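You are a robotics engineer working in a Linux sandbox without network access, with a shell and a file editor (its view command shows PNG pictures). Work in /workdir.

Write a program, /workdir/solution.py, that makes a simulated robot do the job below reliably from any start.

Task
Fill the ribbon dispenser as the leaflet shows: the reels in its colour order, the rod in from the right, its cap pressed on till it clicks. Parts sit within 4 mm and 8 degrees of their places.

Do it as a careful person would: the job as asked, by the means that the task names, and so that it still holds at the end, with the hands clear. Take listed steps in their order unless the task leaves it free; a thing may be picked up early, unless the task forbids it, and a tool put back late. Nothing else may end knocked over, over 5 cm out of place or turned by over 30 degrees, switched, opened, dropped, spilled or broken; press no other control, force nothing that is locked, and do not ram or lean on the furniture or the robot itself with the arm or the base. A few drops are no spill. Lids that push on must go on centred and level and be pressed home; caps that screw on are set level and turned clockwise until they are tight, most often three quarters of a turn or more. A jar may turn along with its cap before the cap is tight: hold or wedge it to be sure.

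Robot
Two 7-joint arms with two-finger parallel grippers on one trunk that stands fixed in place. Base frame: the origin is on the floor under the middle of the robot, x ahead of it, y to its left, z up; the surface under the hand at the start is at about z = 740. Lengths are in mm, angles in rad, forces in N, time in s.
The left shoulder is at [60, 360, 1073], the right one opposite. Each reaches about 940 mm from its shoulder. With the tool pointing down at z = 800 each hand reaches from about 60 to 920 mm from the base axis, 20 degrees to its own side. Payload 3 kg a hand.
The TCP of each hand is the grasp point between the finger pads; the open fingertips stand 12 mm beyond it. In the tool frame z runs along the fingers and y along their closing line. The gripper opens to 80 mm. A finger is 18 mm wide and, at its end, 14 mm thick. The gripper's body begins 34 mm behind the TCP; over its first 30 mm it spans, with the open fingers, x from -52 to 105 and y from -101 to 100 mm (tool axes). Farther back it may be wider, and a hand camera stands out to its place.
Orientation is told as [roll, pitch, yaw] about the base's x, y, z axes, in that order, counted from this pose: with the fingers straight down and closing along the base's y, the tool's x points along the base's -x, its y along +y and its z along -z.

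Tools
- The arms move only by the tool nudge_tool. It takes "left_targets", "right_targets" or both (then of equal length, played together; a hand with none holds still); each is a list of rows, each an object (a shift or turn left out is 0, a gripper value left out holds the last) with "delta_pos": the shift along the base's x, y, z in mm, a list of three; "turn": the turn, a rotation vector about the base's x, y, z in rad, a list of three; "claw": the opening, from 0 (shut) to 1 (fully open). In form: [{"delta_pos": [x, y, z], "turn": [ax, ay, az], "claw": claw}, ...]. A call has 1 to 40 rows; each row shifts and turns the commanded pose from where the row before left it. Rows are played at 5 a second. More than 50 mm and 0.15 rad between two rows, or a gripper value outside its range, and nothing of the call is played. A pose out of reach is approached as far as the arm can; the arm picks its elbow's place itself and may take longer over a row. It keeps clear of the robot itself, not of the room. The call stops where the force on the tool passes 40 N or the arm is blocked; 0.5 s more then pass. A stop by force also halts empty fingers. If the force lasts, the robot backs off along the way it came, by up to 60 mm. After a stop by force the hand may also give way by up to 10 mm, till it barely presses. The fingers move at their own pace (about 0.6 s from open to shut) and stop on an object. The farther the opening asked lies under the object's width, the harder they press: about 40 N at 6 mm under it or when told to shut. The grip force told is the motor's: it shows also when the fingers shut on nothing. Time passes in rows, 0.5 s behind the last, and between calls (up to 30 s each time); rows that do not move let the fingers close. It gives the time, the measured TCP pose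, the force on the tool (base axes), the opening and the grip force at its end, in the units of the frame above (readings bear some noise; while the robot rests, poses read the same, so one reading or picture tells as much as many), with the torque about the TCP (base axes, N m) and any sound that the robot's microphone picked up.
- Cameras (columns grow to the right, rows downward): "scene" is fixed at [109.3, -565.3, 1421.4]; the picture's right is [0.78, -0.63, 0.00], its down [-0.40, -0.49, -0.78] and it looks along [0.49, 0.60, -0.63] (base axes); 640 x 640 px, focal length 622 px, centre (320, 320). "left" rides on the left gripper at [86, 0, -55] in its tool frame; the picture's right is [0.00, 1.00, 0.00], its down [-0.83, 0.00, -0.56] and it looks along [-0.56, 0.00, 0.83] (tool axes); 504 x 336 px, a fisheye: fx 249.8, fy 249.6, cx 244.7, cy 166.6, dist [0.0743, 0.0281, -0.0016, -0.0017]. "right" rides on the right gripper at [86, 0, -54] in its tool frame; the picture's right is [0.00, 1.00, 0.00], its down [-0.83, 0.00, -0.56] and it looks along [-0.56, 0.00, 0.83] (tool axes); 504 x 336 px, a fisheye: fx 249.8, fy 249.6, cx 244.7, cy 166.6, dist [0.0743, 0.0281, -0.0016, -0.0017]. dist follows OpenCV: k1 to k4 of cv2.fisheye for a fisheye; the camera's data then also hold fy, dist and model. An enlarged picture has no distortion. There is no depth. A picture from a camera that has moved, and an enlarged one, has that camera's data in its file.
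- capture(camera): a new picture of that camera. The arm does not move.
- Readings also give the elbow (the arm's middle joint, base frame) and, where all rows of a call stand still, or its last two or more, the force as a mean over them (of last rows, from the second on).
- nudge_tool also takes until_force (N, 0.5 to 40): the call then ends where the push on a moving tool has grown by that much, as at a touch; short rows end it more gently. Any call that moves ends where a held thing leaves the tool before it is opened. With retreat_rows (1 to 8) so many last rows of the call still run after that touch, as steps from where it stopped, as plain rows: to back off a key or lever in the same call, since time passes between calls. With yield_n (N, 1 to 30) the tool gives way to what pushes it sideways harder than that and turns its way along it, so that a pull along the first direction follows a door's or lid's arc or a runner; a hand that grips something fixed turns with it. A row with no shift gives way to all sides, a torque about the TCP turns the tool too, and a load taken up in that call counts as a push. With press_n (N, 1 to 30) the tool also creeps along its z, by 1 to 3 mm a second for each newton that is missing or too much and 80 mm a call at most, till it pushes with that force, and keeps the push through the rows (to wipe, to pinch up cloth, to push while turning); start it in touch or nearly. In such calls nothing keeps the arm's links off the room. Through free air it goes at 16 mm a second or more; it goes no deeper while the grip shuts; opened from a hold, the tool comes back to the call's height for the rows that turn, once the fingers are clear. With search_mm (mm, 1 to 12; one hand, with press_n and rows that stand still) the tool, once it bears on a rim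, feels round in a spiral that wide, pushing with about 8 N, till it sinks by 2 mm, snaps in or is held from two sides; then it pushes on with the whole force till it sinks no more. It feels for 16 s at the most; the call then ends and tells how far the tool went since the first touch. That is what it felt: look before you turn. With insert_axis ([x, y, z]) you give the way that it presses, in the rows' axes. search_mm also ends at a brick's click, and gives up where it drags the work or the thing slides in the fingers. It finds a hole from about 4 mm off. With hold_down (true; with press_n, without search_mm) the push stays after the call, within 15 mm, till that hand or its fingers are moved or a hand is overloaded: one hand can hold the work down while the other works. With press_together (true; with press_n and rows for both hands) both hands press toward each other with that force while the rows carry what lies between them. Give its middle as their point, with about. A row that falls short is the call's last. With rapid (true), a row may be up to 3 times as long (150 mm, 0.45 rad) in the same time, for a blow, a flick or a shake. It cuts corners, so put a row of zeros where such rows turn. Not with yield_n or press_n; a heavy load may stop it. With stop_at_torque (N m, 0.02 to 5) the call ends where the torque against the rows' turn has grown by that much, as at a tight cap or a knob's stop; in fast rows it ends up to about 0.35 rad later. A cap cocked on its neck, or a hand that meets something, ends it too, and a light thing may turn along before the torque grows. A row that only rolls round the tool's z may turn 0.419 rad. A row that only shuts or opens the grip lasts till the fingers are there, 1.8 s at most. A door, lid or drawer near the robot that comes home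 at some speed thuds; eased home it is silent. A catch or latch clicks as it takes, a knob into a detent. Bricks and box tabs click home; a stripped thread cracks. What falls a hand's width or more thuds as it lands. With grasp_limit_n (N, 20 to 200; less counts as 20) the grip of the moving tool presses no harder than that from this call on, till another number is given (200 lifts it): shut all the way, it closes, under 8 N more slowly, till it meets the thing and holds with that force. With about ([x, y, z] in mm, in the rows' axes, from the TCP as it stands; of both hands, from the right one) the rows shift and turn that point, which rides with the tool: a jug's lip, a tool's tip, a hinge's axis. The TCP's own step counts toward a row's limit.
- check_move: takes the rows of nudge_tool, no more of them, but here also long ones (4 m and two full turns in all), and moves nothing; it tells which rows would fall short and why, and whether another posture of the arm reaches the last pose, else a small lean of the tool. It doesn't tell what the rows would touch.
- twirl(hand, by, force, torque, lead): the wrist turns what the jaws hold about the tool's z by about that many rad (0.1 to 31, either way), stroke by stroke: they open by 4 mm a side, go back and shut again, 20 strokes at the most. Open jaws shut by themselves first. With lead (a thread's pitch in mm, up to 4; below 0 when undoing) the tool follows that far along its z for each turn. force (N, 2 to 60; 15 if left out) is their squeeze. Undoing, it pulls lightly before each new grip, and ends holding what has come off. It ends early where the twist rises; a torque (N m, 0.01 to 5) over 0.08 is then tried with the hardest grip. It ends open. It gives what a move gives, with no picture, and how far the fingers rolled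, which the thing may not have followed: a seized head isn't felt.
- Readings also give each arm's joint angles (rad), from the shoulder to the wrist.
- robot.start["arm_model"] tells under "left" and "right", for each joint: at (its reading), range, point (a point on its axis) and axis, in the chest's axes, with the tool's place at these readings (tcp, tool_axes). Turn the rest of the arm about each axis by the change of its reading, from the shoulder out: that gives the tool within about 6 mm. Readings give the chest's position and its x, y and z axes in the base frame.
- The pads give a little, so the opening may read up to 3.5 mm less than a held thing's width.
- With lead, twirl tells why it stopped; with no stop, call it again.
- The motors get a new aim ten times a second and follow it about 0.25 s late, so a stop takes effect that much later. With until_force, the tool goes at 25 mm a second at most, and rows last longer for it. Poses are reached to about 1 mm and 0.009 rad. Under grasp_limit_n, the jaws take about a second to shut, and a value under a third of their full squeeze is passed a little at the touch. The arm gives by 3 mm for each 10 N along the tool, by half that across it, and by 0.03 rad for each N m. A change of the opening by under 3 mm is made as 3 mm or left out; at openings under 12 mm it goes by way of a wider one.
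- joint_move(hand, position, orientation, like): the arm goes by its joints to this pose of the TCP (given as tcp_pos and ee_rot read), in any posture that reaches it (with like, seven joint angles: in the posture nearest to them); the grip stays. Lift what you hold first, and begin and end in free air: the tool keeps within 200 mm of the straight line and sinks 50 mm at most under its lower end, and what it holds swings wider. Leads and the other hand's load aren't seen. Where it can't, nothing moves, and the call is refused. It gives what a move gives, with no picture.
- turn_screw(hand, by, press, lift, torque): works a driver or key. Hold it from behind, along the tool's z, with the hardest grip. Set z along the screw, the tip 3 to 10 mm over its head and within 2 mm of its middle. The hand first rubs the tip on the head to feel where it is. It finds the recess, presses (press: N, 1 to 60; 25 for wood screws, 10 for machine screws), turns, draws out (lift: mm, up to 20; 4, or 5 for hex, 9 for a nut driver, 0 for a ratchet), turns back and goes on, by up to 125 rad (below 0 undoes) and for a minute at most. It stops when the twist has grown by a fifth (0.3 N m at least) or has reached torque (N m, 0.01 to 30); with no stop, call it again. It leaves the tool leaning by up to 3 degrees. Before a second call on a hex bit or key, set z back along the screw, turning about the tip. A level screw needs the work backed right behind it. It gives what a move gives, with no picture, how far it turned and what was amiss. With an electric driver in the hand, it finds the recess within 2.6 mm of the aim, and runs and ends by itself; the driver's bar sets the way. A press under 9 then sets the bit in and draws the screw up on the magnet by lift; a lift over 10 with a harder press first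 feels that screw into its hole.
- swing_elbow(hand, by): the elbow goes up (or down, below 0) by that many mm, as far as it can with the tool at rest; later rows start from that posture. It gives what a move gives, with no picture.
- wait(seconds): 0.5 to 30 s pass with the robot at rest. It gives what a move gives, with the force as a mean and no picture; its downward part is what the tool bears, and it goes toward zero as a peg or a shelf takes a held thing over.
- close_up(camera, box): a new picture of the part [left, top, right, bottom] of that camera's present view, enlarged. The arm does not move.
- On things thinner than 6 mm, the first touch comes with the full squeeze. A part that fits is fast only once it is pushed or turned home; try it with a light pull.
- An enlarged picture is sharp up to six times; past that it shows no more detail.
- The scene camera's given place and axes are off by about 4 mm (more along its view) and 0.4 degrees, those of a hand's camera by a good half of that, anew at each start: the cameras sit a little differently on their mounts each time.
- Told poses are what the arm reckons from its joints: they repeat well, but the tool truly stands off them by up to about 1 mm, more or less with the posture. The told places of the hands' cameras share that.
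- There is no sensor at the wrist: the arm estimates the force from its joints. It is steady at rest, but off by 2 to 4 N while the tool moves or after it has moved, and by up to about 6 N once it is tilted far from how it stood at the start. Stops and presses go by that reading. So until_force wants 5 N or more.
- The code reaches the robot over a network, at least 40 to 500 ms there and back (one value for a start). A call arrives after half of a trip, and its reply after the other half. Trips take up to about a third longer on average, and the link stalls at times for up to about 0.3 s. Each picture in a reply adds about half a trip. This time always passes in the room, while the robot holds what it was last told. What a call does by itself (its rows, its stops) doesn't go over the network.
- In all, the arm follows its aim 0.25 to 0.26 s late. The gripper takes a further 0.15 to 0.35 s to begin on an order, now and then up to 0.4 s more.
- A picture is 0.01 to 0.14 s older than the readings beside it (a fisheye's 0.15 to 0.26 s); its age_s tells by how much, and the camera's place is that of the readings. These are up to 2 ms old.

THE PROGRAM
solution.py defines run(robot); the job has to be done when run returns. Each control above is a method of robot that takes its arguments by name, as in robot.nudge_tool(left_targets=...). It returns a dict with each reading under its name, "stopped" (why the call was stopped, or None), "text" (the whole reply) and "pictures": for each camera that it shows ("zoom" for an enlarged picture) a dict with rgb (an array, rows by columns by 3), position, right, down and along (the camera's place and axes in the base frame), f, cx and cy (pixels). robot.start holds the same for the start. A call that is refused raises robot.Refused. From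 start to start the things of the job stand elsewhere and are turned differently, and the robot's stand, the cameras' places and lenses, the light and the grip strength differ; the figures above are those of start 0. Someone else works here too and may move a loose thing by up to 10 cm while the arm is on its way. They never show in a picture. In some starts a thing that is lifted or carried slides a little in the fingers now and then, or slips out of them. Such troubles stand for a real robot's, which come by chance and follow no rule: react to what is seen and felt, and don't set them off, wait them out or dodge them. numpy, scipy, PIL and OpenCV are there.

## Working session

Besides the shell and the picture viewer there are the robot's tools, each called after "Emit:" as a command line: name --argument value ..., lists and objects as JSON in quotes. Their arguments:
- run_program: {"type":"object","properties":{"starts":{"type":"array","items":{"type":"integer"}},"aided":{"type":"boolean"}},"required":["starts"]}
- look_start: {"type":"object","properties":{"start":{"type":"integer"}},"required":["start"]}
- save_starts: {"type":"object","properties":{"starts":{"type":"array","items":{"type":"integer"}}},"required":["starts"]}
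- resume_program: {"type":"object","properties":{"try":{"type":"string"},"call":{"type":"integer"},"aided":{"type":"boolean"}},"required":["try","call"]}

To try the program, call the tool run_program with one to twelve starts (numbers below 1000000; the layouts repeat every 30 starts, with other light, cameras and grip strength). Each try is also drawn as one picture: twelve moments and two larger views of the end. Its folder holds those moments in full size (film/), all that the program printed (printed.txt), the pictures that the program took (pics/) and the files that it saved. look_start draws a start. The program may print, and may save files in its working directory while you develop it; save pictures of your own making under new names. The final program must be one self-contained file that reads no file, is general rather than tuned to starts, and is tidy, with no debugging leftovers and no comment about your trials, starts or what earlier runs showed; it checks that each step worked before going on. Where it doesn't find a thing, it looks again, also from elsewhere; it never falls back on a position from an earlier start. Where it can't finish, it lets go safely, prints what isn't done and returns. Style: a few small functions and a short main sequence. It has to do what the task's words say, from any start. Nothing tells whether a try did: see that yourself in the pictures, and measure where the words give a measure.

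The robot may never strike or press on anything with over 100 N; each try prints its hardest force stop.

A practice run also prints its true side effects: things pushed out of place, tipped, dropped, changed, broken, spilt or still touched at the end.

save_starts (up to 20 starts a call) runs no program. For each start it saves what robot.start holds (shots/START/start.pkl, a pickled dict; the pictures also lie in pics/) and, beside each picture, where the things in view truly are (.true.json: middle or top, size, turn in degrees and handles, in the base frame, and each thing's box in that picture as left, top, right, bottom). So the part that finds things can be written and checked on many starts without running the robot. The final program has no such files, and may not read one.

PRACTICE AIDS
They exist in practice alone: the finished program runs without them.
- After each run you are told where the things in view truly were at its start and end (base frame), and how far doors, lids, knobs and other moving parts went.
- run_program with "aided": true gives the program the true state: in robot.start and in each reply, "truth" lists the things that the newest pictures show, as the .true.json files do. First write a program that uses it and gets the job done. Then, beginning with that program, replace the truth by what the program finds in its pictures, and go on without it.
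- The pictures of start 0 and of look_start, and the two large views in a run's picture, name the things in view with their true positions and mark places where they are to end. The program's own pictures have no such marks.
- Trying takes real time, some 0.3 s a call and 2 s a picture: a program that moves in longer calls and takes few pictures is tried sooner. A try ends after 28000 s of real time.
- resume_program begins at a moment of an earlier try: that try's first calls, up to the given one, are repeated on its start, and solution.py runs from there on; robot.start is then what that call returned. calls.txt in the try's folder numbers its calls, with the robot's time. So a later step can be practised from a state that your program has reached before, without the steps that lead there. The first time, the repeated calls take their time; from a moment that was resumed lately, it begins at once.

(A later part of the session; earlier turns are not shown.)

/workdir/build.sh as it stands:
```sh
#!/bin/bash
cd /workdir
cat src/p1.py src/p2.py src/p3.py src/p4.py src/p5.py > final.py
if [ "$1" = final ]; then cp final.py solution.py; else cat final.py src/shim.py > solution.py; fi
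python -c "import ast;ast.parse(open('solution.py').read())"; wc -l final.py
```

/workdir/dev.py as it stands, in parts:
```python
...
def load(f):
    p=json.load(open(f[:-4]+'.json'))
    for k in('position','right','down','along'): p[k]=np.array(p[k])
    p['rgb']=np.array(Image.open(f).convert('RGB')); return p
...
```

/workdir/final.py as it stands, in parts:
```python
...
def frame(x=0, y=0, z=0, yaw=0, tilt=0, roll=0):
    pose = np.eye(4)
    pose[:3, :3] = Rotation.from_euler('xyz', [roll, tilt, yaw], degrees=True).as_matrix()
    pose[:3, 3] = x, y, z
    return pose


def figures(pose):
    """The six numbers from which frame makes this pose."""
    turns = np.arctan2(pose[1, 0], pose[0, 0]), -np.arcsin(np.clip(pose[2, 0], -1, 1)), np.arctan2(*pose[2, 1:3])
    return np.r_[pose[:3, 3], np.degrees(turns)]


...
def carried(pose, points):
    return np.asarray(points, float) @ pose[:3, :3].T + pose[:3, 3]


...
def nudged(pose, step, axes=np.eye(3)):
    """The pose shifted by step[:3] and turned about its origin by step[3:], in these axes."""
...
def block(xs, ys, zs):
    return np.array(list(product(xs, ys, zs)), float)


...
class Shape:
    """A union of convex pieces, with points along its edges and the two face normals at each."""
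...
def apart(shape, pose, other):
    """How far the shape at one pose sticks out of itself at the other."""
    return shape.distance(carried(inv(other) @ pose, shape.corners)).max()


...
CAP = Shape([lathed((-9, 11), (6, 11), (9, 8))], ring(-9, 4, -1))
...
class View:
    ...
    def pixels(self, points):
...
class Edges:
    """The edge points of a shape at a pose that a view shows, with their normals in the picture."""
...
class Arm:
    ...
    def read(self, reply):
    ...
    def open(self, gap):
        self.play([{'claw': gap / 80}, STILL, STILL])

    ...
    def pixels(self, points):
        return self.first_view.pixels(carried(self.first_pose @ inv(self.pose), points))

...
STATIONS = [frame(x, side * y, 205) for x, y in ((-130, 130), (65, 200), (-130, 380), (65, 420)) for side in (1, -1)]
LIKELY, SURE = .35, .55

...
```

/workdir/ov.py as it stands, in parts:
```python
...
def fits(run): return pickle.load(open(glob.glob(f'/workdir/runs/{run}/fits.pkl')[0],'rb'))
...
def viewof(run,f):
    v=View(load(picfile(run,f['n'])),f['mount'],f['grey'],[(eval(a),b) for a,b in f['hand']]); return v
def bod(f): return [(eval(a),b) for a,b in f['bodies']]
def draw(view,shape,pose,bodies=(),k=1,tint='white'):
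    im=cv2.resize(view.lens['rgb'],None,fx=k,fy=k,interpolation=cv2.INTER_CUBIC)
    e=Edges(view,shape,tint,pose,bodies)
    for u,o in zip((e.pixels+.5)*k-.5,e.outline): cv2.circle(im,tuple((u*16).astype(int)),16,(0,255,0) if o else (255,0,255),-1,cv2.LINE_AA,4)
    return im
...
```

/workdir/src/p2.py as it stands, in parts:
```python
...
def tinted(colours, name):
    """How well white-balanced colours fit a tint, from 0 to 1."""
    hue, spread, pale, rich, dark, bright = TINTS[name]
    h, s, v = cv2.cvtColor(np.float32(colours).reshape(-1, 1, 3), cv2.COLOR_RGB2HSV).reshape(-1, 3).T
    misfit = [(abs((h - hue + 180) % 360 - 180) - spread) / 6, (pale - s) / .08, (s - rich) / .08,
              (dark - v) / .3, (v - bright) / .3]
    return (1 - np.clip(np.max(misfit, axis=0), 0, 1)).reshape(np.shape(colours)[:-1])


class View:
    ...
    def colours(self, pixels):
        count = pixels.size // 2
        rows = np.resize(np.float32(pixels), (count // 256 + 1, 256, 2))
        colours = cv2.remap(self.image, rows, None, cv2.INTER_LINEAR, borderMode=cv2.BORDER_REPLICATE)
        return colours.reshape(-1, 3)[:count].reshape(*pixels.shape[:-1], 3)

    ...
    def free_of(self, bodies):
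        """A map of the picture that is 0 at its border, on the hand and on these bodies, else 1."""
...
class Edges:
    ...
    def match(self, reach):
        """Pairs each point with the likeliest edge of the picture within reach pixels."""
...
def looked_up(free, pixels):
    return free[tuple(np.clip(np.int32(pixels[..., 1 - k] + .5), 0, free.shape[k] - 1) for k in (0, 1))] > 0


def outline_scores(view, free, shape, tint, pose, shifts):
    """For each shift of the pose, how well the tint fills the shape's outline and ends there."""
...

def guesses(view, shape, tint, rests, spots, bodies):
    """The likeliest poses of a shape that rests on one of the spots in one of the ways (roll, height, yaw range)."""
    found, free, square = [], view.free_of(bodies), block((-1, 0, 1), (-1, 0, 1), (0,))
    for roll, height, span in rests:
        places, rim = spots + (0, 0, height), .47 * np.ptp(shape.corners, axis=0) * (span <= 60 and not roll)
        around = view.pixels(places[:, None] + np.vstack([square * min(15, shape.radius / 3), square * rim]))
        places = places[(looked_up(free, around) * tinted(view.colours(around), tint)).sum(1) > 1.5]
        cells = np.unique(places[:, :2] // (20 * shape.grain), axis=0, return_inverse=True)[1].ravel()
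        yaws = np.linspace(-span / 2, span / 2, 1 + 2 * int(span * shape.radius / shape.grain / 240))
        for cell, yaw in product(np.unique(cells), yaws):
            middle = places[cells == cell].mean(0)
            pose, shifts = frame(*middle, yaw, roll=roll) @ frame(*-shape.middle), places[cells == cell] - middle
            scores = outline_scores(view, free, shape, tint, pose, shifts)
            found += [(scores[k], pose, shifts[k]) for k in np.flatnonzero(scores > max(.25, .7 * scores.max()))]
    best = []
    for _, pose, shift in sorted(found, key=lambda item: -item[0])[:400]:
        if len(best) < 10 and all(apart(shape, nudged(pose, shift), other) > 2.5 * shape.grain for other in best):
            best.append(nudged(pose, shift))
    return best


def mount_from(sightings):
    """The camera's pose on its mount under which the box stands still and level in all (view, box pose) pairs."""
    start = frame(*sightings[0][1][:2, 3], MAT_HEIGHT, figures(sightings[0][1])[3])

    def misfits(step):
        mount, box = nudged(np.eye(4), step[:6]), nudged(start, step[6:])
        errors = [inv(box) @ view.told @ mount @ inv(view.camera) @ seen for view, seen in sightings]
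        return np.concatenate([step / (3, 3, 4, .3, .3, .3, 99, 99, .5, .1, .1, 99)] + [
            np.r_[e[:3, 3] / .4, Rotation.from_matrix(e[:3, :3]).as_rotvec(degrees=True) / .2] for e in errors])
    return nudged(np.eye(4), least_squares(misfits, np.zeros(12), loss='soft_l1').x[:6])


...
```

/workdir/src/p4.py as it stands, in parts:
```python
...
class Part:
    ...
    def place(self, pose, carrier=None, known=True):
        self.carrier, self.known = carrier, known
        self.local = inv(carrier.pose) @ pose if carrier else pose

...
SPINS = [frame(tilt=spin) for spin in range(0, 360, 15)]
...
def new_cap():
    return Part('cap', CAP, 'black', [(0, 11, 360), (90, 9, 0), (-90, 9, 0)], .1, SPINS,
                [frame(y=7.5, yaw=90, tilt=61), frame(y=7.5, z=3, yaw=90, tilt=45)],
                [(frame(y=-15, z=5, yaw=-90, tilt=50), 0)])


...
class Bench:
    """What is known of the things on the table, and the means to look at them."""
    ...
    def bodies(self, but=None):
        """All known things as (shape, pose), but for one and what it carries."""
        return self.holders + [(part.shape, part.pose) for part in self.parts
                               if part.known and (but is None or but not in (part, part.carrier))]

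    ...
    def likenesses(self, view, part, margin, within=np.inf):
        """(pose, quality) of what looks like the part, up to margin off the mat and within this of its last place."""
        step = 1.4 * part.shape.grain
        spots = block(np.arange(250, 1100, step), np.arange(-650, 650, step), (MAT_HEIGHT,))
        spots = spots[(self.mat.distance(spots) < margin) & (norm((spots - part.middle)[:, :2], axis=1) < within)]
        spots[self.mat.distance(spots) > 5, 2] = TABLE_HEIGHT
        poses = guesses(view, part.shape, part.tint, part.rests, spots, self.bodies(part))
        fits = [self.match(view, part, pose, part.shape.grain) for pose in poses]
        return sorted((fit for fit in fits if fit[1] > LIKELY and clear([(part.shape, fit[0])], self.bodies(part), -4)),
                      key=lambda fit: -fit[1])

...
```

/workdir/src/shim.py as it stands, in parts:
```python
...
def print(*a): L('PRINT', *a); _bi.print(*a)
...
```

```bash
cd /workdir && awk '/PLAN cap/{f=1} f' runs/015_start0/log.txt | cut -c1-215; grep -h -A8 "snap" runs/015_start{1,4,9,10,21}/log.txt | grep -E "snap|SEATED" | cut -c1-250; grep -h "SEATED cap" runs/015*/log.txt
```

```text
[481 t794 cpu42] PLAN cap right hand [ 615.5 -134.2  761.7   15.3   -0.    -0. ] to [ 580.  -140.   761.5   -0.    -0.     0. ] regrasp
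[484 t801 cpu42] watch right ok pic 484 cap black q 0.79 at [ 615.5 -133.8  757.6  -91.8   -0.    90.1] moved 0.6 err [0.5 0.2 0.6] (y65.0 t0)
[488 t806 cpu42]   aim [ 0.3 -0.4  0.3] [ 0.  -0.1  0.2]
[489 t810 cpu42]   feel left 0.0 [0.3 0.3 0. ] F [-1.5  1.3  0.1]
[490 t811 cpu42]   aim [-0.2 -0.2  0.2] [ 0.   0.  -0.4]
[491 t813 cpu42] took cap gap 21.2 [ 615.1 -134.2  762.4   15.3   -0.4   -0.2]
[493 t816 cpu42] hold pic 493 cap black q 0.70 at [ 580.3 -139.7  777.1  -90.    -0.3   89.9] moved 0.9 err [0.3 0.3 1.1] (y50.0 t0)
[493 t816 cpu42]   grip [ 0.1  4.   0.3 90.  89.6 -0. ] gap 21.2
[495 t821 cpu42] nudge_tool ['right_targets'] stopped in row 17 (right hand): the force on the tool changed by as much as was asked; the commanded pose now  ('right', [579.8, -140.6, 761.9], [-0.8, 1.5, -0.7], 21.2)
[495 t821 cpu42]   feel left 5.9 [ 0.1 -0.5  5.9] F [-0.8  1.5 -0.7]
[495 t821 cpu42] release [ 579.8 -140.6  761.9    0.    -0.5    0.1] F [-0.8  1.5 -0.7]
[497 t824 cpu42] locate cap
[498 t824 cpu42] watch right ok pic 498 cap black q 0.89 at [ 580.1 -140.3  757.8  -83.4   -0.    90.1] moved 0.8 err [ 0.1 -0.3  0.8] (y50.0 t0)
[500 t829 cpu42] PLAN cap left hand [ 580.1 -140.3  765.3  -15.   -29.     0. ] to [660.7  68.4 781.8  90.8  61.    0. ] final
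[501 t830 cpu42] swing left [-4.9, 402.9, 1390.1] -0.309
[501 t830 cpu42] swing_elbow [] left hand out of reach, approached as far as the arm can: row 1
[504 t837 cpu43] watch left ok pic 504 cap black q 0.66 0.65 0.45 0.43 at [ 579.9 -139.8  758.1 -107.     0.    90.1] moved 0.6 err [-0.1  0.2  1.1] (y50.0 t0)
[505 t839 cpu43]   aim [ 0.4  0.2 -0.2] [-0.3 -0.1 -0.1]
[506 t842 cpu43]   feel left 0.0 [-0.1  0.4 -0.1] F [ 1.7 -0.7  1.3]
[507 t843 cpu43]   aim [ 0.4 -0.1  0.1] [-0.3  0.  -0.1]
[508 t845 cpu43] took cap gap 21.0 [ 580.3 -139.9  765.7  -15.3  -29.    -0. ]
[510 t852 cpu43] watch left ok pic 510 dispenser white q 0.94 at [661.9 -23.2 748.8   0.6   0.   -0. ] moved 1.1 err [-0.1 -0.2  0.8] (y-89.0 t0)
[511 t852 cpu43] hold pic 511 cap black q 0.93 at [660.2  79.5 842.9   1.   -0.   -0.3] moved 1.1 err [0.2 0.5 1.9] (y-179.0 t90)
[511 t852 cpu43]   grip [-0.5  8.6 -1.4 89.5 60.9 -0.6] gap 21.0
[513 t855 cpu43] swing right [-5.1, -413.0, 1389.0] -0.435
[513 t855 cpu43] swing_elbow [] right hand out of reach, approached as far as the arm can: row 1
[516 t863 cpu43] watch right ok pic 516 rod wood q 0.77 at [ 662.6 -106.9  782.5    0.9   -0.1    2.6] moved 1.7 err [0.4 0.  5.2] (y-179.0 t90)
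[518 t866 cpu43]   aim [-0.1 -0.  -0.4] [ 0.   0.1 -0. ]
[519 t869 cpu43]   feel left 0.0 [-0.1 -0.2 -0.5] F [-3.9  2.3  2.2]
[523 t874 cpu43]   aim [-0.3 -0.3  0.4] [-0.2 -0.2 -0.3]
[524 t875 cpu43] took rod gap 20.5 [ 662.5 -115.1  784.9  -89.4   44.8   -0.5]
[525 t875 cpu43] watch left ok pic 525 dispenser white q 0.92 at [661.9 -23.3 748.9   0.7  -0.   -0.1] moved 0.2 err [-0.1 -0.3  0.9] (y-89.0 t0)
[526 t875 cpu43] hold pic 526 cap black q 0.68 at [660.4  80.2 781.7   0.6  -1.3  -2.2] moved 1.0 err [0.4 0.2 0.7] (y-179.0 t90)
[526 t875 cpu43]   grip [-0.4  9.3 -0.4 89.6 58.8 -0.6] gap 21.0
[527 t877 cpu43]   aim [0.3 0.2 0.2] [0.2 0.1 0.1]
[528 t882 cpu43] nudge_tool ['left_targets'] stopped in row 22 (left hand): the force on the tool changed by as much as was asked; the commanded pose now l ('left', [660.1, 69.0, 782.5], [1.6, 0.1, 4.2], 21.0)
[528 t882 cpu43]   feel left 7.0 [-0.4  7.  -0. ] F [1.6 0.1 4.2]
[529 t884 cpu43] squeeze 1.5 (array([660.6,  69. , 782.3]), array([1.2, 1.9, 4.3])) (array([ 663.2, -118. ,  785.1]), array([-3.1, -0.3,  1.3]))
[530 t885 cpu43] squeeze 1.5 (array([660.6,  69. , 782.2]), array([1.9, 4.5, 4.2])) (array([ 663.9, -117.6,  785.1]), array([-4.1, -2.4,  1.3]))
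[531 t886 cpu43] squeeze 1.5 (array([661.1,  68.9, 782.3]), array([1. , 6.6, 4.4])) (array([ 664. , -117.7,  785.2]), array([-3.8, -4.8,  0.9]))
[532 t888 cpu43] nudge_tool ['left_targets', 'right_targets'] heard: snap ('left', [661.6, 68.6, 783.1], [1.5, 8.7, 3.7], 21.0) ('right', [664.1, -117.2, 785.1], [-4.2, -6.3, 0.5], 20.5)
[532 t888 cpu43] squeeze 1.5 (array([661.6,  68.6, 783.1]), array([1.5, 8.7, 3.7])) (array([ 664.1, -117.2,  785.1]), array([-4.2, -6.3,  0.5]))
[533 t889 cpu43] squeeze -1.5 (array([661.1,  68.4, 783. ]), array([1.9, 6. , 3.9])) (array([ 663.7, -117.1,  784.9]), array([-4.1, -4.3,  0.4]))
[534 t890 cpu43] squeeze -1.5 (array([661. ,  68.3, 783.1]), array([2.2, 4.6, 4. ])) (array([ 663.8, -117.1,  784.9]), array([-4.3, -2.9,  0.4]))
[535 t892 cpu43] squeeze -1.5 (array([660.9,  68.6, 783.4]), array([1.7, 1.6, 3.4])) (array([ 663.4, -117.1,  785.2]), array([-3.8, -1.1,  0.7]))
[535 t892 cpu43] release [660.9  68.6 783.4  90.7  59.   -0.2] F [1.7 1.6 3.4]
[537 t895 cpu43] release [ 663.4 -117.1  785.2  -89.4   44.8   -0.5] F [-3.8 -1.1  0.7]
[539 t898 cpu43] locate dispenser
[540 t898 cpu44] watch left ok pic 540 dispenser white q 0.90 at [662.2 -24.3 748.9   0.8   0.    0. ] moved 1.0 err [ 0.3 -0.3  0.9] (y-89.0 t0)
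[540 t898 cpu44] locate cap
[541 t898 cpu44] watch left ok pic 541 cap black q 0.86 at [660.9  60.7 781.1   0.8   0.    0. ] moved 1.9 err [-0.1 -0.3  0.1] (y-179.0 t90)
[541 t898 cpu44] SEATED cap [-0.2 84.9 32.2  0.  -0.   0. ] apart 1.9
[541 t898 cpu44] PRINT The dispenser is filled: red, yellow, green, blue, pink
[542 t900 cpu44] swing left [325.0, 327.9, 1262.1] 0.278
[542 t900 cpu44] swing_elbow [] left hand out of reach, approached as far as the arm can: row 1
[544 t912 cpu44] END real 873
[568 t1096 cpu56] nudge_tool ['left_targets', 'right_targets'] heard: snap ('left', [616.1, 169.5, 782.3], [-2.0, 10.9, -1.5], 21.1) ('right', [614.1, -15.8, 785.5], [-0.2, -8.0, 1.0], 20.5)
[579 t950 cpu59] nudge_tool ['left_targets', 'right_targets'] heard: snap ('left', [564.4, 118.9, 781.5], [-0.8, 13.0, 2.4], 21.2) ('right', [563.7, -64.8, 784.1], [-1.5, -11.5, 0.8], 20.8)
[500 t883 cpu45] nudge_tool ['left_targets', 'right_targets'] heard: snap ('left', [612.4, 17.3, 782.6], [1.6, 10.1, 1.5], 21.1) ('right', [614.7, -167.1, 783.2], [-0.6, -12.6, 0.4], 20.6)
[548 t983 cpu47] nudge_tool ['left_targets', 'right_targets'] heard: snap ('left', [566.3, 167.5, 781.1], [-1.5, 10.7, 1.1], 21.2) ('right', [561.9, -18.0, 783.3], [-1.3, -10.6, -0.2], 20.8)
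[537 t1005 cpu48] nudge_tool ['left_targets', 'right_targets'] heard: snap ('left', [614.8, 19.9, 782.9], [-0.4, 12.6, 0.4], 21.2) ('right', [621.5, -165.5, 785.7], [1.6, -9.0, 0.5], 20.5)
[541 t898 cpu44] SEATED cap [-0.2 84.9 32.2  0.  -0.   0. ] apart 1.9
[577 t1108 cpu57] SEATED cap [ 0.5 85.  31.3 -0.   0.   0.1] apart 2.8
[560 t1007 cpu47] SEATED cap [ 0.  85.3 33.4 -0.   0.   0. ] apart 1.2
[546 t1016 cpu48] SEATED cap [-0.2 85.  32.9  0.2 -0.   0. ] apart 1.4
[592 t974 cpu60] SEATED cap [ 1.1 85.1 32.2  0.1 -0.   0. ] apart 2.2
[509 t894 cpu45] SEATED cap [ 0.2 85.  32.9 -0.2 -0.  -0. ] apart 1.4
```

```bash
cd /workdir && grep -B3 -A3 "no way to take" runs/015_start21/log.txt | cut -c1-200 | head -24; grep -E "cap black|SEATED rod" runs/015_start12/log.txt | cut -c1-200 | head -8;  grep -B4 -A3 "forearm" runs/015_start10/log.txt | head -12 | cut -c1-260; python - <<'E'
import pickle,numpy as np
np.set_printoptions(precision=2,suppress=True,linewidth=200)
M=pickle.load(open('/workdir/runs/015_start10/moves.pkl','rb'))
R=[m for m in M if m[1]=='right']
i=[k for k,m in enumerate(R) if m[5] and 'forearm' in m[5]][0]
for m in R[i-2:i+3]: print(m[0],len(m[2]),m[3],np.degrees(m[4]),m[9],m[10])
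E
```

```text
[493 t917 cpu47] locate rod
[494 t917 cpu47] watch right ok pic 494 rod wood q 0.72 at [ 620.1 -155.8  782.2    1.9   -0.1    2.4] moved 7.4 err [-0.7  0.1  4.6] (y-73.0 t90)
[494 t917 cpu47] SEATED rod [  0.3 -83.6  34.3   0.1  -0.    2.4] apart 7.4
[494 t917 cpu47] MISHAP in plan there is no way to take the cap
[494 t917 cpu47] MISHAP in fit there is no way to take the cap
[494 t917 cpu47] PRINT Mishap: there is no way to take the cap
[494 t917 cpu47] locate cap
[495 t920 cpu47] swing left [219.9, 224.0, 1323.1] 0.29
[495 t920 cpu47] swing_elbow [] left hand out of reach, approached as far as the arm can: row 1
[499 t930 cpu47] watch right ok pic 499 cap black q 0.61 0.60 0.53 0.46 at [447.7 -37.  752.1 104.6  -0.    0. ] moved 1.4 err [-0.3 -1.  -4.9] (y-90.0 t0)
[499 t930 cpu47] MISHAP in plan there is no way to take the cap
[499 t930 cpu47] MISHAP in fit there is no way to take the cap
[499 t930 cpu47] PRINT Mishap: there is no way to take the cap
[499 t930 cpu47] locate cap
[500 t930 cpu47] watch right ok pic 500 cap black q 0.62 0.89 at [447.7 -36.1 757.5   8.   -0.   90. ] moved 0.9 err [-0.3 -0.1  0.5] (y-90.0 t0)
[502 t937 cpu47] PLAN cap left hand [447.7 -36.1 765.   -0.4 -29.    0. ] to [614.2  19.4 781.9  91.8  61.    0. ] final
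[101 t202 cpu35] search pic 56 cap black q 0.42 0.51 0.42 0.41 at [406.9  78.7 745.    2.3  -0.   90. ] moved 4.0 err [-2.1 -2.3 -8. ] (y-137.0 t25)
[104 t207 cpu36] watch right FAIL pic 104 cap black q 0.44 0.50 at [406.6  79.3 753.4  -5.   -0.1  90. ] moved 5.5 err [-2.4 -1.7  0.4] (y-137.0 t25)
[107 t211 cpu36] watch right FAIL pic 107 cap black q 0.34 0.43 0.35 0.34 at [411.   79.2 750.8 -97.5   0.   -0. ] moved 4.3 err [ 2.  -1.8 -2.2] (y-137.0 t25)
[108 t211 cpu36] watch right FAIL pic 108 cap black q 0.41 0.54 0.47 0.33 at [422.7  79.9 741.8 -36.1   0.   -0. ] moved 13.2 err [ 13.7  -1.1 -11.2] (y-137.0 t25)
[111 t215 cpu36] watch right FAIL pic 111 cap black q 0.52 0.47 at [406.1  77.8 758.1 -10.1  -0.    0. ] moved 7.9 err [-2.9 -3.2  5.1] (y-137.0 t25)
[114 t218 cpu36] watch right FAIL pic 114 cap black q 0.43 0.47 0.45 0.39 at [411.1  77.5 752.4  -9.6   0.   -0. ] moved 4.3 err [ 2.1 -3.5 -0.6] (y-137.0 t25)
[114 t218 cpu38] search pic 59 cap black q 0.37 0.54 0.35 0.32 at [ 476.2 -294.3  758.1   11.3   -0.    -0. ] moved 4.3 err [  67.2 -375.3    5.1] (y-137.0 t25)
[115 t218 cpu38] watch right FAIL pic 115 cap black q 0.43 0.39 0.38 0.38 at [411.2  79.6 754.5 100.6  -0.   -0. ] moved 4.7 err [ 2.2 -1.4  1.5] (y-137.0 t25)
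[108 t207 cpu33] watch right FAIL pic 108 cap black q 0.55 0.47 0.46 at [375.8 167.5 755.7 -76.5  -0.   -0. ] moved 1.5 err [ 1.8 -0.5 -1.3] (y60.0 t0)
[111 t211 cpu33] watch right FAIL pic 111 cap black q 0.41 0.26 0.23 at [377.6 168.1 753.6 -85.7  -0.    0. ] moved 3.8 err [ 3.6  0.1 -3.4] (y60.0 t0)
[111 t211 cpu34] search pic 60 cap black q 0.32 0.74 0.65 0.27 at [374.4 170.5 755.1   1.3   0.   90. ] moved 2.2 err [ 0.4  2.5 -1.9] (y60.0 t0)
[112 t211 cpu34] watch right ok pic 112 cap black q 0.61 0.36 0.35 at [373.4 167.8 757.8   0.4   0.   90. ] moved 3.9 err [-0.6 -0.2  0.8] (y60.0 t0)
[113 t218 cpu34] nudge_tool ['right_targets'] stopped in row 19 (right hand): the arm was blocked (forearm on something outside); the commanded pose is now  ('right', [417.6, -245.8, 999.0], [-0.1, -0.3, -1.3], 80.0)
[113 t218 cpu34] MISHAP in travel stopped in row 19 (right hand): the arm was blocked (forearm on something outside); the commanded pose is now the measured one
[113 t218 cpu34] MISHAP in plan stopped in row 19 (right hand): the arm was blocked (forearm on something outside); the commanded pose is now the measured one
[113 t218 cpu34] MISHAP in fit stopped in row 19 (right hand): the arm was blocked (forearm on something outside); the commanded pose is now the measured one
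[113 t218 cpu34] PRINT Mishap: stopped in row 19 (right hand): the arm was blocked (forearm on something outside); the commanded pose is now the measured one
[113 t218 cpu34] locate divider
[114 t220 cpu34] swing right [21.1, -457.1, 1382.2] -0.506
[114 t220 cpu34] swing_elbow [] right hand out of reach, approached as far as the arm can: row 1
107 11 [401.2, 168.5, 866.6] [-0.11  0.   -0.11] [195.0, -177.9, 1308.1] [0.894, 0.513, 0.11, 1.911, -0.082, 0.723, 1.052]
110 11 [352.1, 167.8, 867.2] [ -0.23 -24.69   0.  ] [130.9, -168.1, 1327.2] [1.297, 0.426, -0.195, 2.115, -0.665, 0.513, 1.696]
113 24 [417.6, -245.8, 999.0] [ 0.4  -4.18  0.4 ] [27.2, -472.9, 1378.0] [0.883, -0.553, -0.597, 2.749, -0.435, 0.838, 0.63]
115 9 [429.8, -324.9, 1000.2] [-0.17  0.    0.11] [10.9, -463.0, 1379.0] [0.7, -0.538, -0.618, 2.71, -0.386, 0.92, 0.391]
210 17 [594.0, -182.6, 825.0] [  0.23 -28.19   0.4 ] [240.0, -227.8, 1312.0] [0.841, 0.529, -0.6, 2.377, -0.658, -0.197, 1.047]
```

```bash
cd /workdir && python - <<'E'
from ov import *
ims=[]
for run,ns in (('015_start12',(104,107,111)),('015_start10',(108,112)),('015_start21',(499,500)),('015_start0',(484,504))):
    F=fits(run)
    for n in ns:
        f=[f for f in F if f['n']==n][-1]; v=viewof(run,f); im=draw(v,CAP,f['p'],bod(f),tint='black')
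        im=cv2.resize(im,(400,400)); cv2.putText(im,'%s %d %.2f'%(run[4:],n,f['q']),(4,16),0,.55,(255,0,0),2); ims.append(im)
        c=v.pixels(f['p'][:3,3]); print(run,n,v.lens['rgb'].shape,v.lens['f'],v.image[int(c[1])+30,int(c[0])],v.image[20,20],f['grey'])
cv2.imwrite('v/m.png',np.vstack([np.hstack(ims[i:i+3]) for i in (0,3,6)])[...,::-1])
E
```

```text
015_start12 104 (504, 504, 3) 1403.8 [0.46 0.45 0.44] [1.77 1.44 1.02] [75.29 81.35 88.79]
015_start12 107 (504, 504, 3) 1402.0 [0.81 0.78 0.75] [1.25 1.01 0.67] [75.29 81.35 88.79]
015_start12 111 (504, 504, 3) 1405.7 [0.45 0.43 0.43] [1.48 1.18 0.81] [75.29 81.35 88.79]
015_start10 108 (504, 504, 3) 1402.0 [0.6  0.57 0.57] [2.1  1.7  1.18] [63.39 63.74 65.33]
015_start10 112 (504, 504, 3) 1390.9 [0.95 0.89 0.84] [2.69 2.23 1.66] [63.39 63.74 65.33]
015_start21 499 (504, 504, 3) 1407.6 [0.77 0.77 0.74] [2.67 2.17 1.44] [73.34 70.75 73.17]
015_start21 500 (504, 504, 3) 1407.6 [0.69 0.66 0.63] [2.47 1.99 1.35] [73.34 70.75 73.17]
015_start0 484 (504, 504, 3) 1472.6 [0.85 0.79 0.74] [1.08 1.06 1.05] [79.36 82.03 85.15]
015_start0 504 (504, 504, 3) 1405.7 [1.24 1.2  1.19] [1.01 0.99 1.  ] [89.1  90.15 95.28]
```

View /workdir/v/m.png

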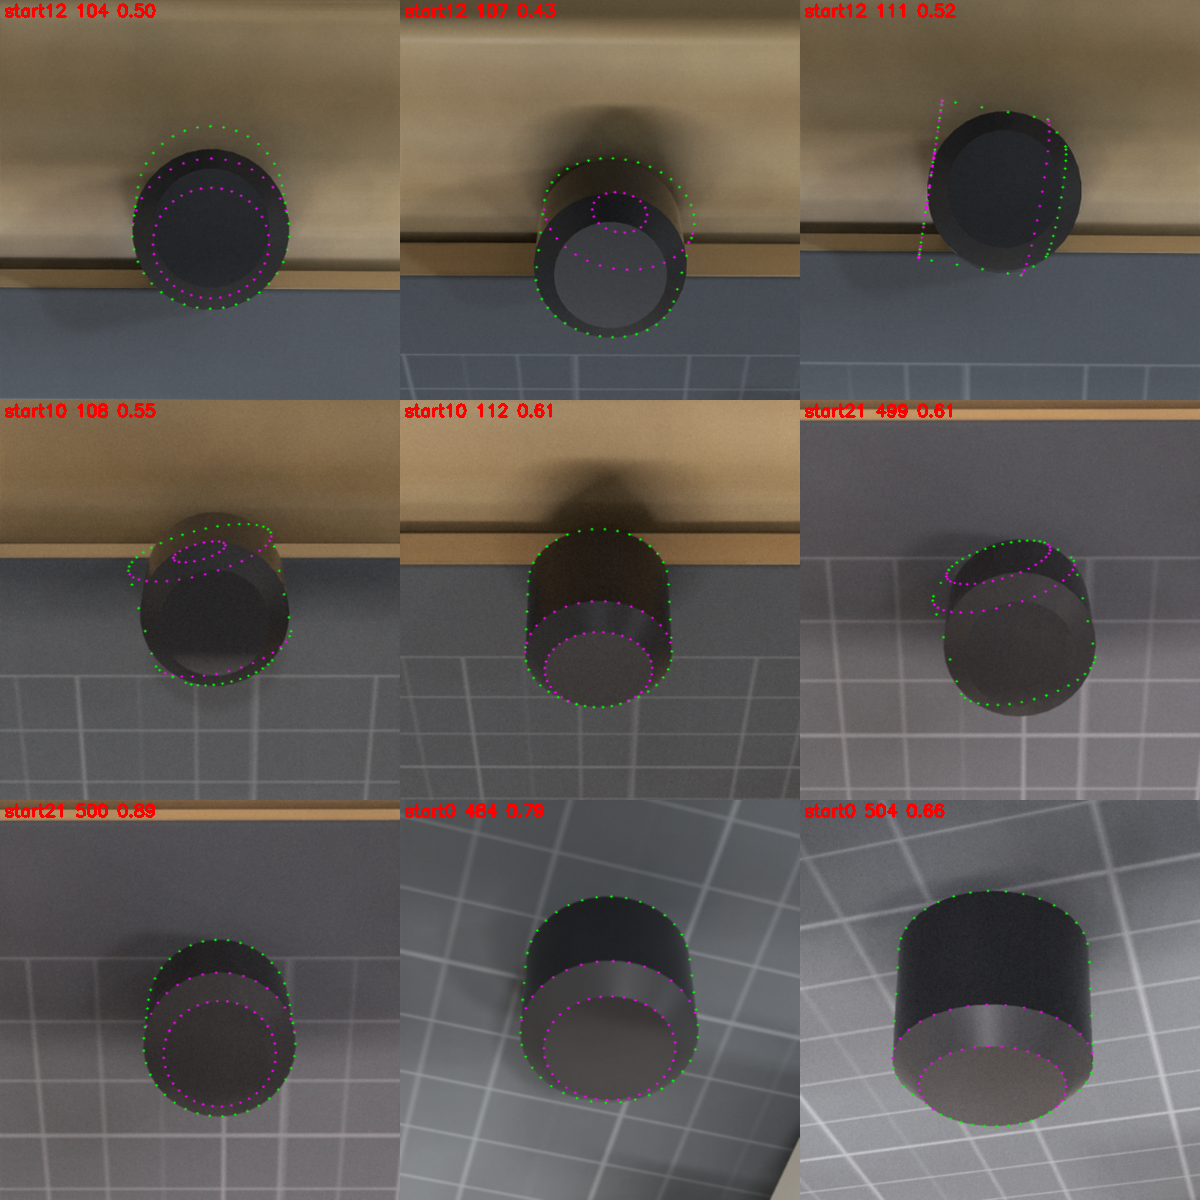

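```bash
cd /workdir && python - <<'E'
def sub(path, old, new, count=1):
    s=open(path).read()
    assert s.count(old)>=1, (path, old)
    open(path,'w').write(s.replace(old,new,count))
s=open('src/p2.py').read()
a=s.index('def guesses'); b=s.index('def mount_from')
s=s[:a]+'''def guesses(view, free, shape, tint, rest, spots):
    """The likeliest poses of a shape on one of the spots, in a rest given as roll, height and range of yaw."""
    (roll, height, span), square, found, best = rest, block((-1, 0, 1), (-1, 0, 1), (0,)), [], []
    places, rim = spots + (0, 0, height), .47 * np.ptp(shape.corners, axis=0) * (span <= 60 and not roll)
    around = view.pixels(places[:, None] + np.vstack([square * min(15, shape.radius / 3), square * rim]))
    places = places[(looked_up(free, around) * tinted(view.colours(around), tint)).sum(1) > 1.5]
    cells = np.unique(places[:, :2] // (20 * shape.grain), axis=0, return_inverse=True)[1].ravel()
    yaws = np.linspace(-span / 2, span / 2, 1 + 2 * int(span * shape.radius / shape.grain / 240))
    for cell, yaw in product(np.unique(cells), yaws):
        middle = places[cells == cell].mean(0)
        pose, shifts = frame(*middle, yaw, roll=roll) @ frame(*-shape.middle), places[cells == cell] - middle
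        scores = outline_scores(view, free, shape, tint, pose, shifts)
        found += [(scores[k], pose, shifts[k]) for k in np.flatnonzero(scores > max(.2, .7 * scores.max()))]
    for _, pose, shift in sorted(found, key=lambda item: -item[0])[:300]:
        if len(best) < 6 and all(apart(shape, nudged(pose, shift), other) > 2.5 * shape.grain for other in best):
            best.append(nudged(pose, shift))
    return best


'''+s[b:]
open('src/p2.py','w').write(s)
sub('src/p2.py', """    h, s, v = cv2.cvtColor(np.float32(colours).reshape(-1, 1, 3), cv2.COLOR_RGB2HSV).reshape(-1, 3).T
""", """    row = np.float32(np.append(colours, (0, 0, 0))).reshape(1, -1, 3)
    h, s, v = cv2.cvtColor(row, cv2.COLOR_RGB2HSV)[0, :-1].T
""")
sub('src/p4.py', """        poses = guesses(view, part.shape, part.tint, part.rests, spots, self.bodies(part))
        fits = [self.match(view, part, pose, part.shape.grain) for pose in poses]
""", """        free = view.free_of(self.bodies(part))
        fits = [self.match(view, part, pose, part.shape.grain)
                for rest in part.rests for pose in guesses(view, free, part.shape, part.tint, rest, spots)]
""")
sub('src/p4.py', "(-90, 9, 0)], .1, SPINS,", "(-90, 9, 0)], 10, SPINS,")
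E
./build.sh; cat > t12.py <<'E'
"""t12.py SHAPE runglob : redo watch on logged close-ups"""
from ov import *
import time
NM={'BOX':'ribbon dispenser','ROD':'wooden rod','CAP':'end cap','DIVIDER':'divider','REEL':'ribbon reel'}
class R: start=pickle.load(open('shots/9/start.pkl','rb'))
def cases(shape,pat):
    for d in sorted(glob.glob('runs/'+pat)):
        run=d[5:]
        try: F=fits(run)
        except Exception: continue
        box=[t['centre'] for f in F for t in f['truth'] if t['name']=='ribbon dispenser board']
        for f in F:
            if f['shape']==shape and f['tag'][:5]=='watch':
                T=[t for t in f['truth'] if t['name']==NM[shape]]
                t=min(T,key=lambda t:norm(carried(f['p0'],eval(shape).middle)-t['centre'])) if T else None
                yield run,f,t,box[0]
def setup(f,board):
    b=Bench(R); b.mat=Shape([block((board[0]-150,board[0]+150),(board[1]-350,board[1]+350),(0,2000))],spacing=2000)
    part={'CAP':b.cap,'ROD':b.rod,'DIVIDER':b.dividers[0],'REEL':b.reels.get(f['tint']),'BOX':b.box}[f['shape']]
    b.holders=bod(f); part.place(f['p0']); return b,part
if __name__=='__main__':
  for run,f,t,board in cases(sys.argv[1],sys.argv[2]):
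    if t and t['centre'][2]>775: continue
    b,part=setup(f,board); v=viewof(run,f); t0=time.time()
    r=sorted([b.match(v,part,part.pose,3)]+b.likenesses(v,part,np.inf,30),key=lambda x:-x[1])
    def ok(p): return t and norm(carried(p,part.shape.middle)-t['centre'])<3.5 and abs(np.degrees(np.arccos(p[2,1]))-t['tilt'])<12
    g=[q for p,q in r if ok(p)]; w=[q for p,q in r if not ok(p)]
    print(run[1:3],run[9:],f['n'],'old %.2f right %.2f wrong %.2f'%(f['q'],max(g+[0]),max(w+[0])),'tilt %.0f'%np.degrees(np.arccos(r[0][0][2,1])),t and t['tilt'],'%.1fs'%(time.time()-t0))
E
python t12.py CAP '015*' | column -c 200
```

```text
1095 final.pybash: column: command not found
Exception ignored on flushing sys.stdout:
BrokenPipeError: [Errno 32] Broken pipe
```

```bash
cd /workdir && python t12.py CAP '01[35]*' | paste - - 
```

```text
13 0 88 old 0.89 right 0.89 wrong 0.75 tilt 0 0 0.2s	13 1 88 old 0.88 right 0.89 wrong 0.88 tilt 0 0 0.2s
13 2 89 old 0.52 right 0.90 wrong 0.82 tilt 0 0 0.3s	13 2 92 old 0.78 right 0.80 wrong 0.67 tilt 0 0 0.3s
13 3 87 old 0.44 right 0.79 wrong 0.71 tilt 0 0 0.2s	13 3 90 old 0.54 right 0.75 wrong 0.67 tilt 0 0 0.3s
13 3 91 old 0.53 right 0.71 wrong 0.62 tilt 0 0 0.2s	13 3 94 old 0.50 right 0.87 wrong 0.78 tilt 0 0 0.2s
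13 3 97 old 0.65 right 0.64 wrong 0.56 tilt 0 0 0.2s	13 9 87 old 0.56 right 0.90 wrong 0.82 tilt 0 0 0.2s
15 0 94 old 0.85 right 0.85 wrong 0.73 tilt 0 0 0.3s	15 0 484 old 0.79 right 0.80 wrong 0.73 tilt 0 0 0.4s
15 0 498 old 0.89 right 0.89 wrong 0.82 tilt 0 0 0.2s	15 0 504 old 0.66 right 0.65 wrong 0.64 tilt 0 0 0.3s
15 1 97 old 0.85 right 0.94 wrong 0.85 tilt 0 0 0.2s	15 1 525 old 0.80 right 0.80 wrong 0.70 tilt 0 0 0.3s
15 1 526 old 0.76 right 0.75 wrong 0.67 tilt 0 0 0.3s	15 1 531 old 0.64 right 0.64 wrong 0.61 tilt 0 0 0.3s
15 10 101 old 0.49 right 0.66 wrong 0.58 tilt 0 0 0.2s	15 10 104 old 0.30 right 0.50 wrong 0.44 tilt 0 0 0.2s
15 10 105 old 0.42 right 0.52 wrong 0.48 tilt 0 0 0.2s	15 10 108 old 0.55 right 0.70 wrong 0.63 tilt 0 0 0.2s
15 10 111 old 0.41 right 0.54 wrong 0.49 tilt 0 0 0.2s	15 10 112 old 0.61 right 0.61 wrong 0.53 tilt 0 0 0.2s
15 10 518 old 0.65 right 0.65 wrong 0.55 tilt 0 0 0.4s	15 12 104 old 0.50 right 0.97 wrong 0.84 tilt 25 25 0.2s
15 12 107 old 0.43 right 0.64 wrong 0.45 tilt 24 25 0.4s	15 12 108 old 0.54 right 0.00 wrong 0.45 tilt 171 25 0.3s
15 12 111 old 0.52 right 0.97 wrong 0.84 tilt 25 25 0.2s	15 12 114 old 0.47 right 0.00 wrong 0.51 tilt 97 25 0.2s
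15 12 115 old 0.43 right 0.00 wrong 0.47 tilt 99 25 0.2s	15 12 118 old 0.48 right 0.94 wrong 0.83 tilt 25 25 0.2s
15 12 121 old 0.41 right 0.00 wrong 0.45 tilt 84 25 0.2s	15 12 124 old 0.13 right 0.00 wrong 0.12 tilt 91 25 0.1s
15 12 127 old 0.16 right 0.00 wrong 0.13 tilt 93 25 0.1s	15 12 130 old 0.61 right 0.00 wrong 0.51 tilt 94 25 0.3s
15 12 543 old 0.19 right 0.00 wrong 0.17 tilt 89 25 0.2s	15 12 546 old 0.20 right 0.00 wrong 0.14 tilt 88 25 0.1s
15 12 550 old 0.26 right 0.00 wrong 0.26 tilt 90 25 0.1s	15 12 553 old 0.12 right 0.00 wrong 0.09 tilt 105 25 0.1s
15 12 554 old 0.25 right 0.00 wrong 0.21 tilt 103 25 0.1s	15 12 557 old 0.13 right 0.00 wrong 0.15 tilt 89 25 0.1s
15 12 560 old 0.22 right 0.00 wrong 0.20 tilt 102 25 0.1s	15 12 566 old 0.58 right 0.00 wrong 0.59 tilt 169 25 0.5s
15 12 567 old 0.55 right 0.00 wrong 0.59 tilt 174 25 0.5s	15 12 570 old 0.63 right 0.00 wrong 0.65 tilt 88 25 0.5s
15 12 571 old 0.68 right 0.00 wrong 0.58 tilt 88 25 0.5s	15 12 572 old 0.68 right 0.00 wrong 0.68 tilt 87 25 0.5s
15 12 573 old 0.71 right 0.00 wrong 0.68 tilt 87 25 0.5s	15 21 102 old 0.57 right 0.90 wrong 0.83 tilt 0 0 0.2s
15 21 499 old 0.61 right 0.83 wrong 0.78 tilt 0 0 0.2s	15 21 500 old 0.89 right 0.88 wrong 0.85 tilt 0 0 0.2s
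15 21 505 old 0.62 right 0.62 wrong 0.58 tilt 0 0 0.3s	15 4 115 old 0.86 right 0.86 wrong 0.78 tilt 0 0 0.2s
15 4 520 old 0.63 right 0.63 wrong 0.59 tilt 0 0 0.4s	15 4 540 old 0.70 right 0.70 wrong 0.63 tilt 0 0 0.5s
15 4 546 old 0.75 right 0.75 wrong 0.66 tilt 0 0 0.6s	15 9 99 old 0.90 right 0.91 wrong 0.80 tilt 0 0 0.2s
15 9 474 old 0.59 right 0.59 wrong 0.57 tilt 0 0 0.5s	
```

```bash
cd /workdir && python - <<'E'
from ov import *
ims=[]
for run,ns in (('015_start12',(130,566,573,108)),('015_start10',(104,105,111)),('015_start9',(474,))):
    F=fits(run)
    for n in ns:
        f=[f for f in F if f['n']==n][-1]; v=viewof(run,f); im=draw(v,CAP,f['p'],bod(f),tint='black')
        im=cv2.resize(im,(320,320)); cv2.putText(im,'%s %d %.2f'%(run[4:],n,f['q']),(4,16),0,.55,(255,0,0),2); ims.append(im); print(n,figures(f['p']))
cv2.imwrite('v/m.png',np.vstack([np.hstack(ims[i:i+4]) for i in (0,4)])[...,::-1])
E
```

```text
130 [ 682.95 -229.83  754.84  179.65    0.     -0.03]
566 [ 586.93 -105.14  769.59   -0.68    0.01   -0.05]
573 [ 581.72 -105.63  783.23   -1.36   -0.      1.06]
108 [422.71  79.88 741.78 -36.09   0.    -0.03]
104 [363.03 166.68 765.94  -4.86   0.01   0.04]
105 [378.   168.18 753.46 -85.86  -0.     0.03]
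111 [377.63 168.13 753.56 -85.7   -0.01   0.04]
474 [501.32 -17.34 757.94 -89.76  -0.03  89.97]
```

View /workdir/v/m.png

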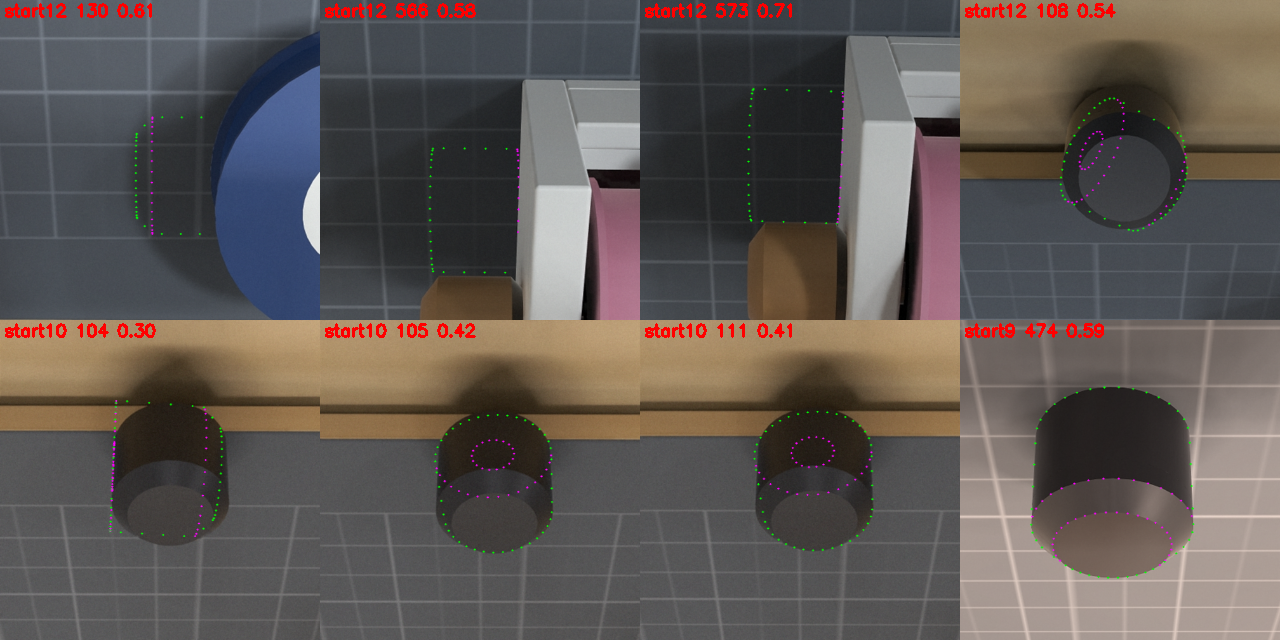

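```bash
cd /workdir && cat > t13.py <<'E'
from t12 import *
out=[]
for shape in ('CAP','DIVIDER','REEL','ROD','BOX'):
  k=0
  for run,f,t,board in cases(shape,'01[35]*'):
    k+=1
    if shape in('BOX','REEL','DIVIDER') and k%(5 if shape!='DIVIDER' else 3): continue
    if not t: continue
    b,part=setup(f,board); v=viewof(run,f)
    r=[b.match(v,part,part.pose,3)]+([] if t['centre'][2]>775.5 else b.likenesses(v,part,np.inf,40))
    for p,q in r:
        d=norm(carried(p,part.shape.middle)-t['centre'])
        if shape=='ROD' and t['centre'][2]>775: d=0
        tilt=np.degrees(np.arccos(p[2,1]))
        T=[u['centre'] for u in f['truth'] if u['name']==NM[shape]]
        if shape=='DIVIDER': d=min(norm(carried(p,part.shape.middle)-c) for c in T)
        kind='wrong' if d>4 else 'right'
        if kind=='right' and shape=='CAP' and abs(tilt-t['tilt'])>12: kind='flip' if tilt>140 else 'wrong'
        if q<.3 and kind=='wrong': continue
        if kind=='right' and q<max(x[1] for x in r)-.02: continue
        e=Edges(v,part.shape,part.tint,p,bod(f))
        if not e.usable: continue
        out.append((shape,kind,run,f['n'],p,q))
pickle.dump(out,open('v/hyp.pkl','wb')); print(len(out))
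E
sed -i 's/^LIKELY, SURE = .35/LIKELY, SURE = .35/' final.py; time python t13.py
cat > t14.py <<'E'
from t12 import *
import collections
H=pickle.load(open('v/hyp.pkl','rb')); F={}; E=[]
seen=set(); last=None
for shape,kind,run,n,p,q in H:
    if kind=='right' and (run,n) in seen: continue
    if kind=='right': seen.add((run,n))
    if run not in F: F[run]={f['n']:f for f in fits(run) if f['tag'][:5]=='watch'}
    f=F[run][n]
    if last!=(run,n): v=viewof(run,f); last=(run,n)
    e=Edges(v,eval(shape),f['tint'],p,bod(f)); row=dict(shape=shape,kind=kind,run=run,n=n,share=e.share,outline=e.outline,normals=e.normals,lengths=e.lengths,scale=e.scale,tint=f['tint'])
    row['inner']=v.colours((e.pixels-1.5*e.side*e.normals)[e.outline]); row['outer']=v.colours((e.pixels+1.5*e.side*e.normals)[e.outline])
    row['inner3']=v.colours((e.pixels-3*e.side*e.normals)[e.outline]); row['outer3']=v.colours((e.pixels+3*e.side*e.normals)[e.outline])
    for tol in (.4,.25,.15):
        t=max(.8,tol*e.scale); e.match(2*t); row[tol]=(e.strength.copy(),e.offset/t)
    E.append(row)
pickle.dump(E,open('v/hyp2.pkl','wb')); print(collections.Counter((r['shape'],r['kind']) for r in E))
E
python t14.py
```

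```text
1244
Counter({('CAP', 'wrong'): 272, ('DIVIDER', 'wrong'): 89, ('BOX', 'right'): 81, ('ROD', 'wrong'): 74, ('ROD', 'right'): 67, ('REEL', 'right'): 62, ('DIVIDER', 'right'): 49, ('CAP', 'right'): 45, ('CAP', 'flip'): 40, ('BOX', 'wrong'): 28, ('REEL', 'wrong'): 10})
real	1m16.225s
user	1m57.678s
sys	0m0.224s
```

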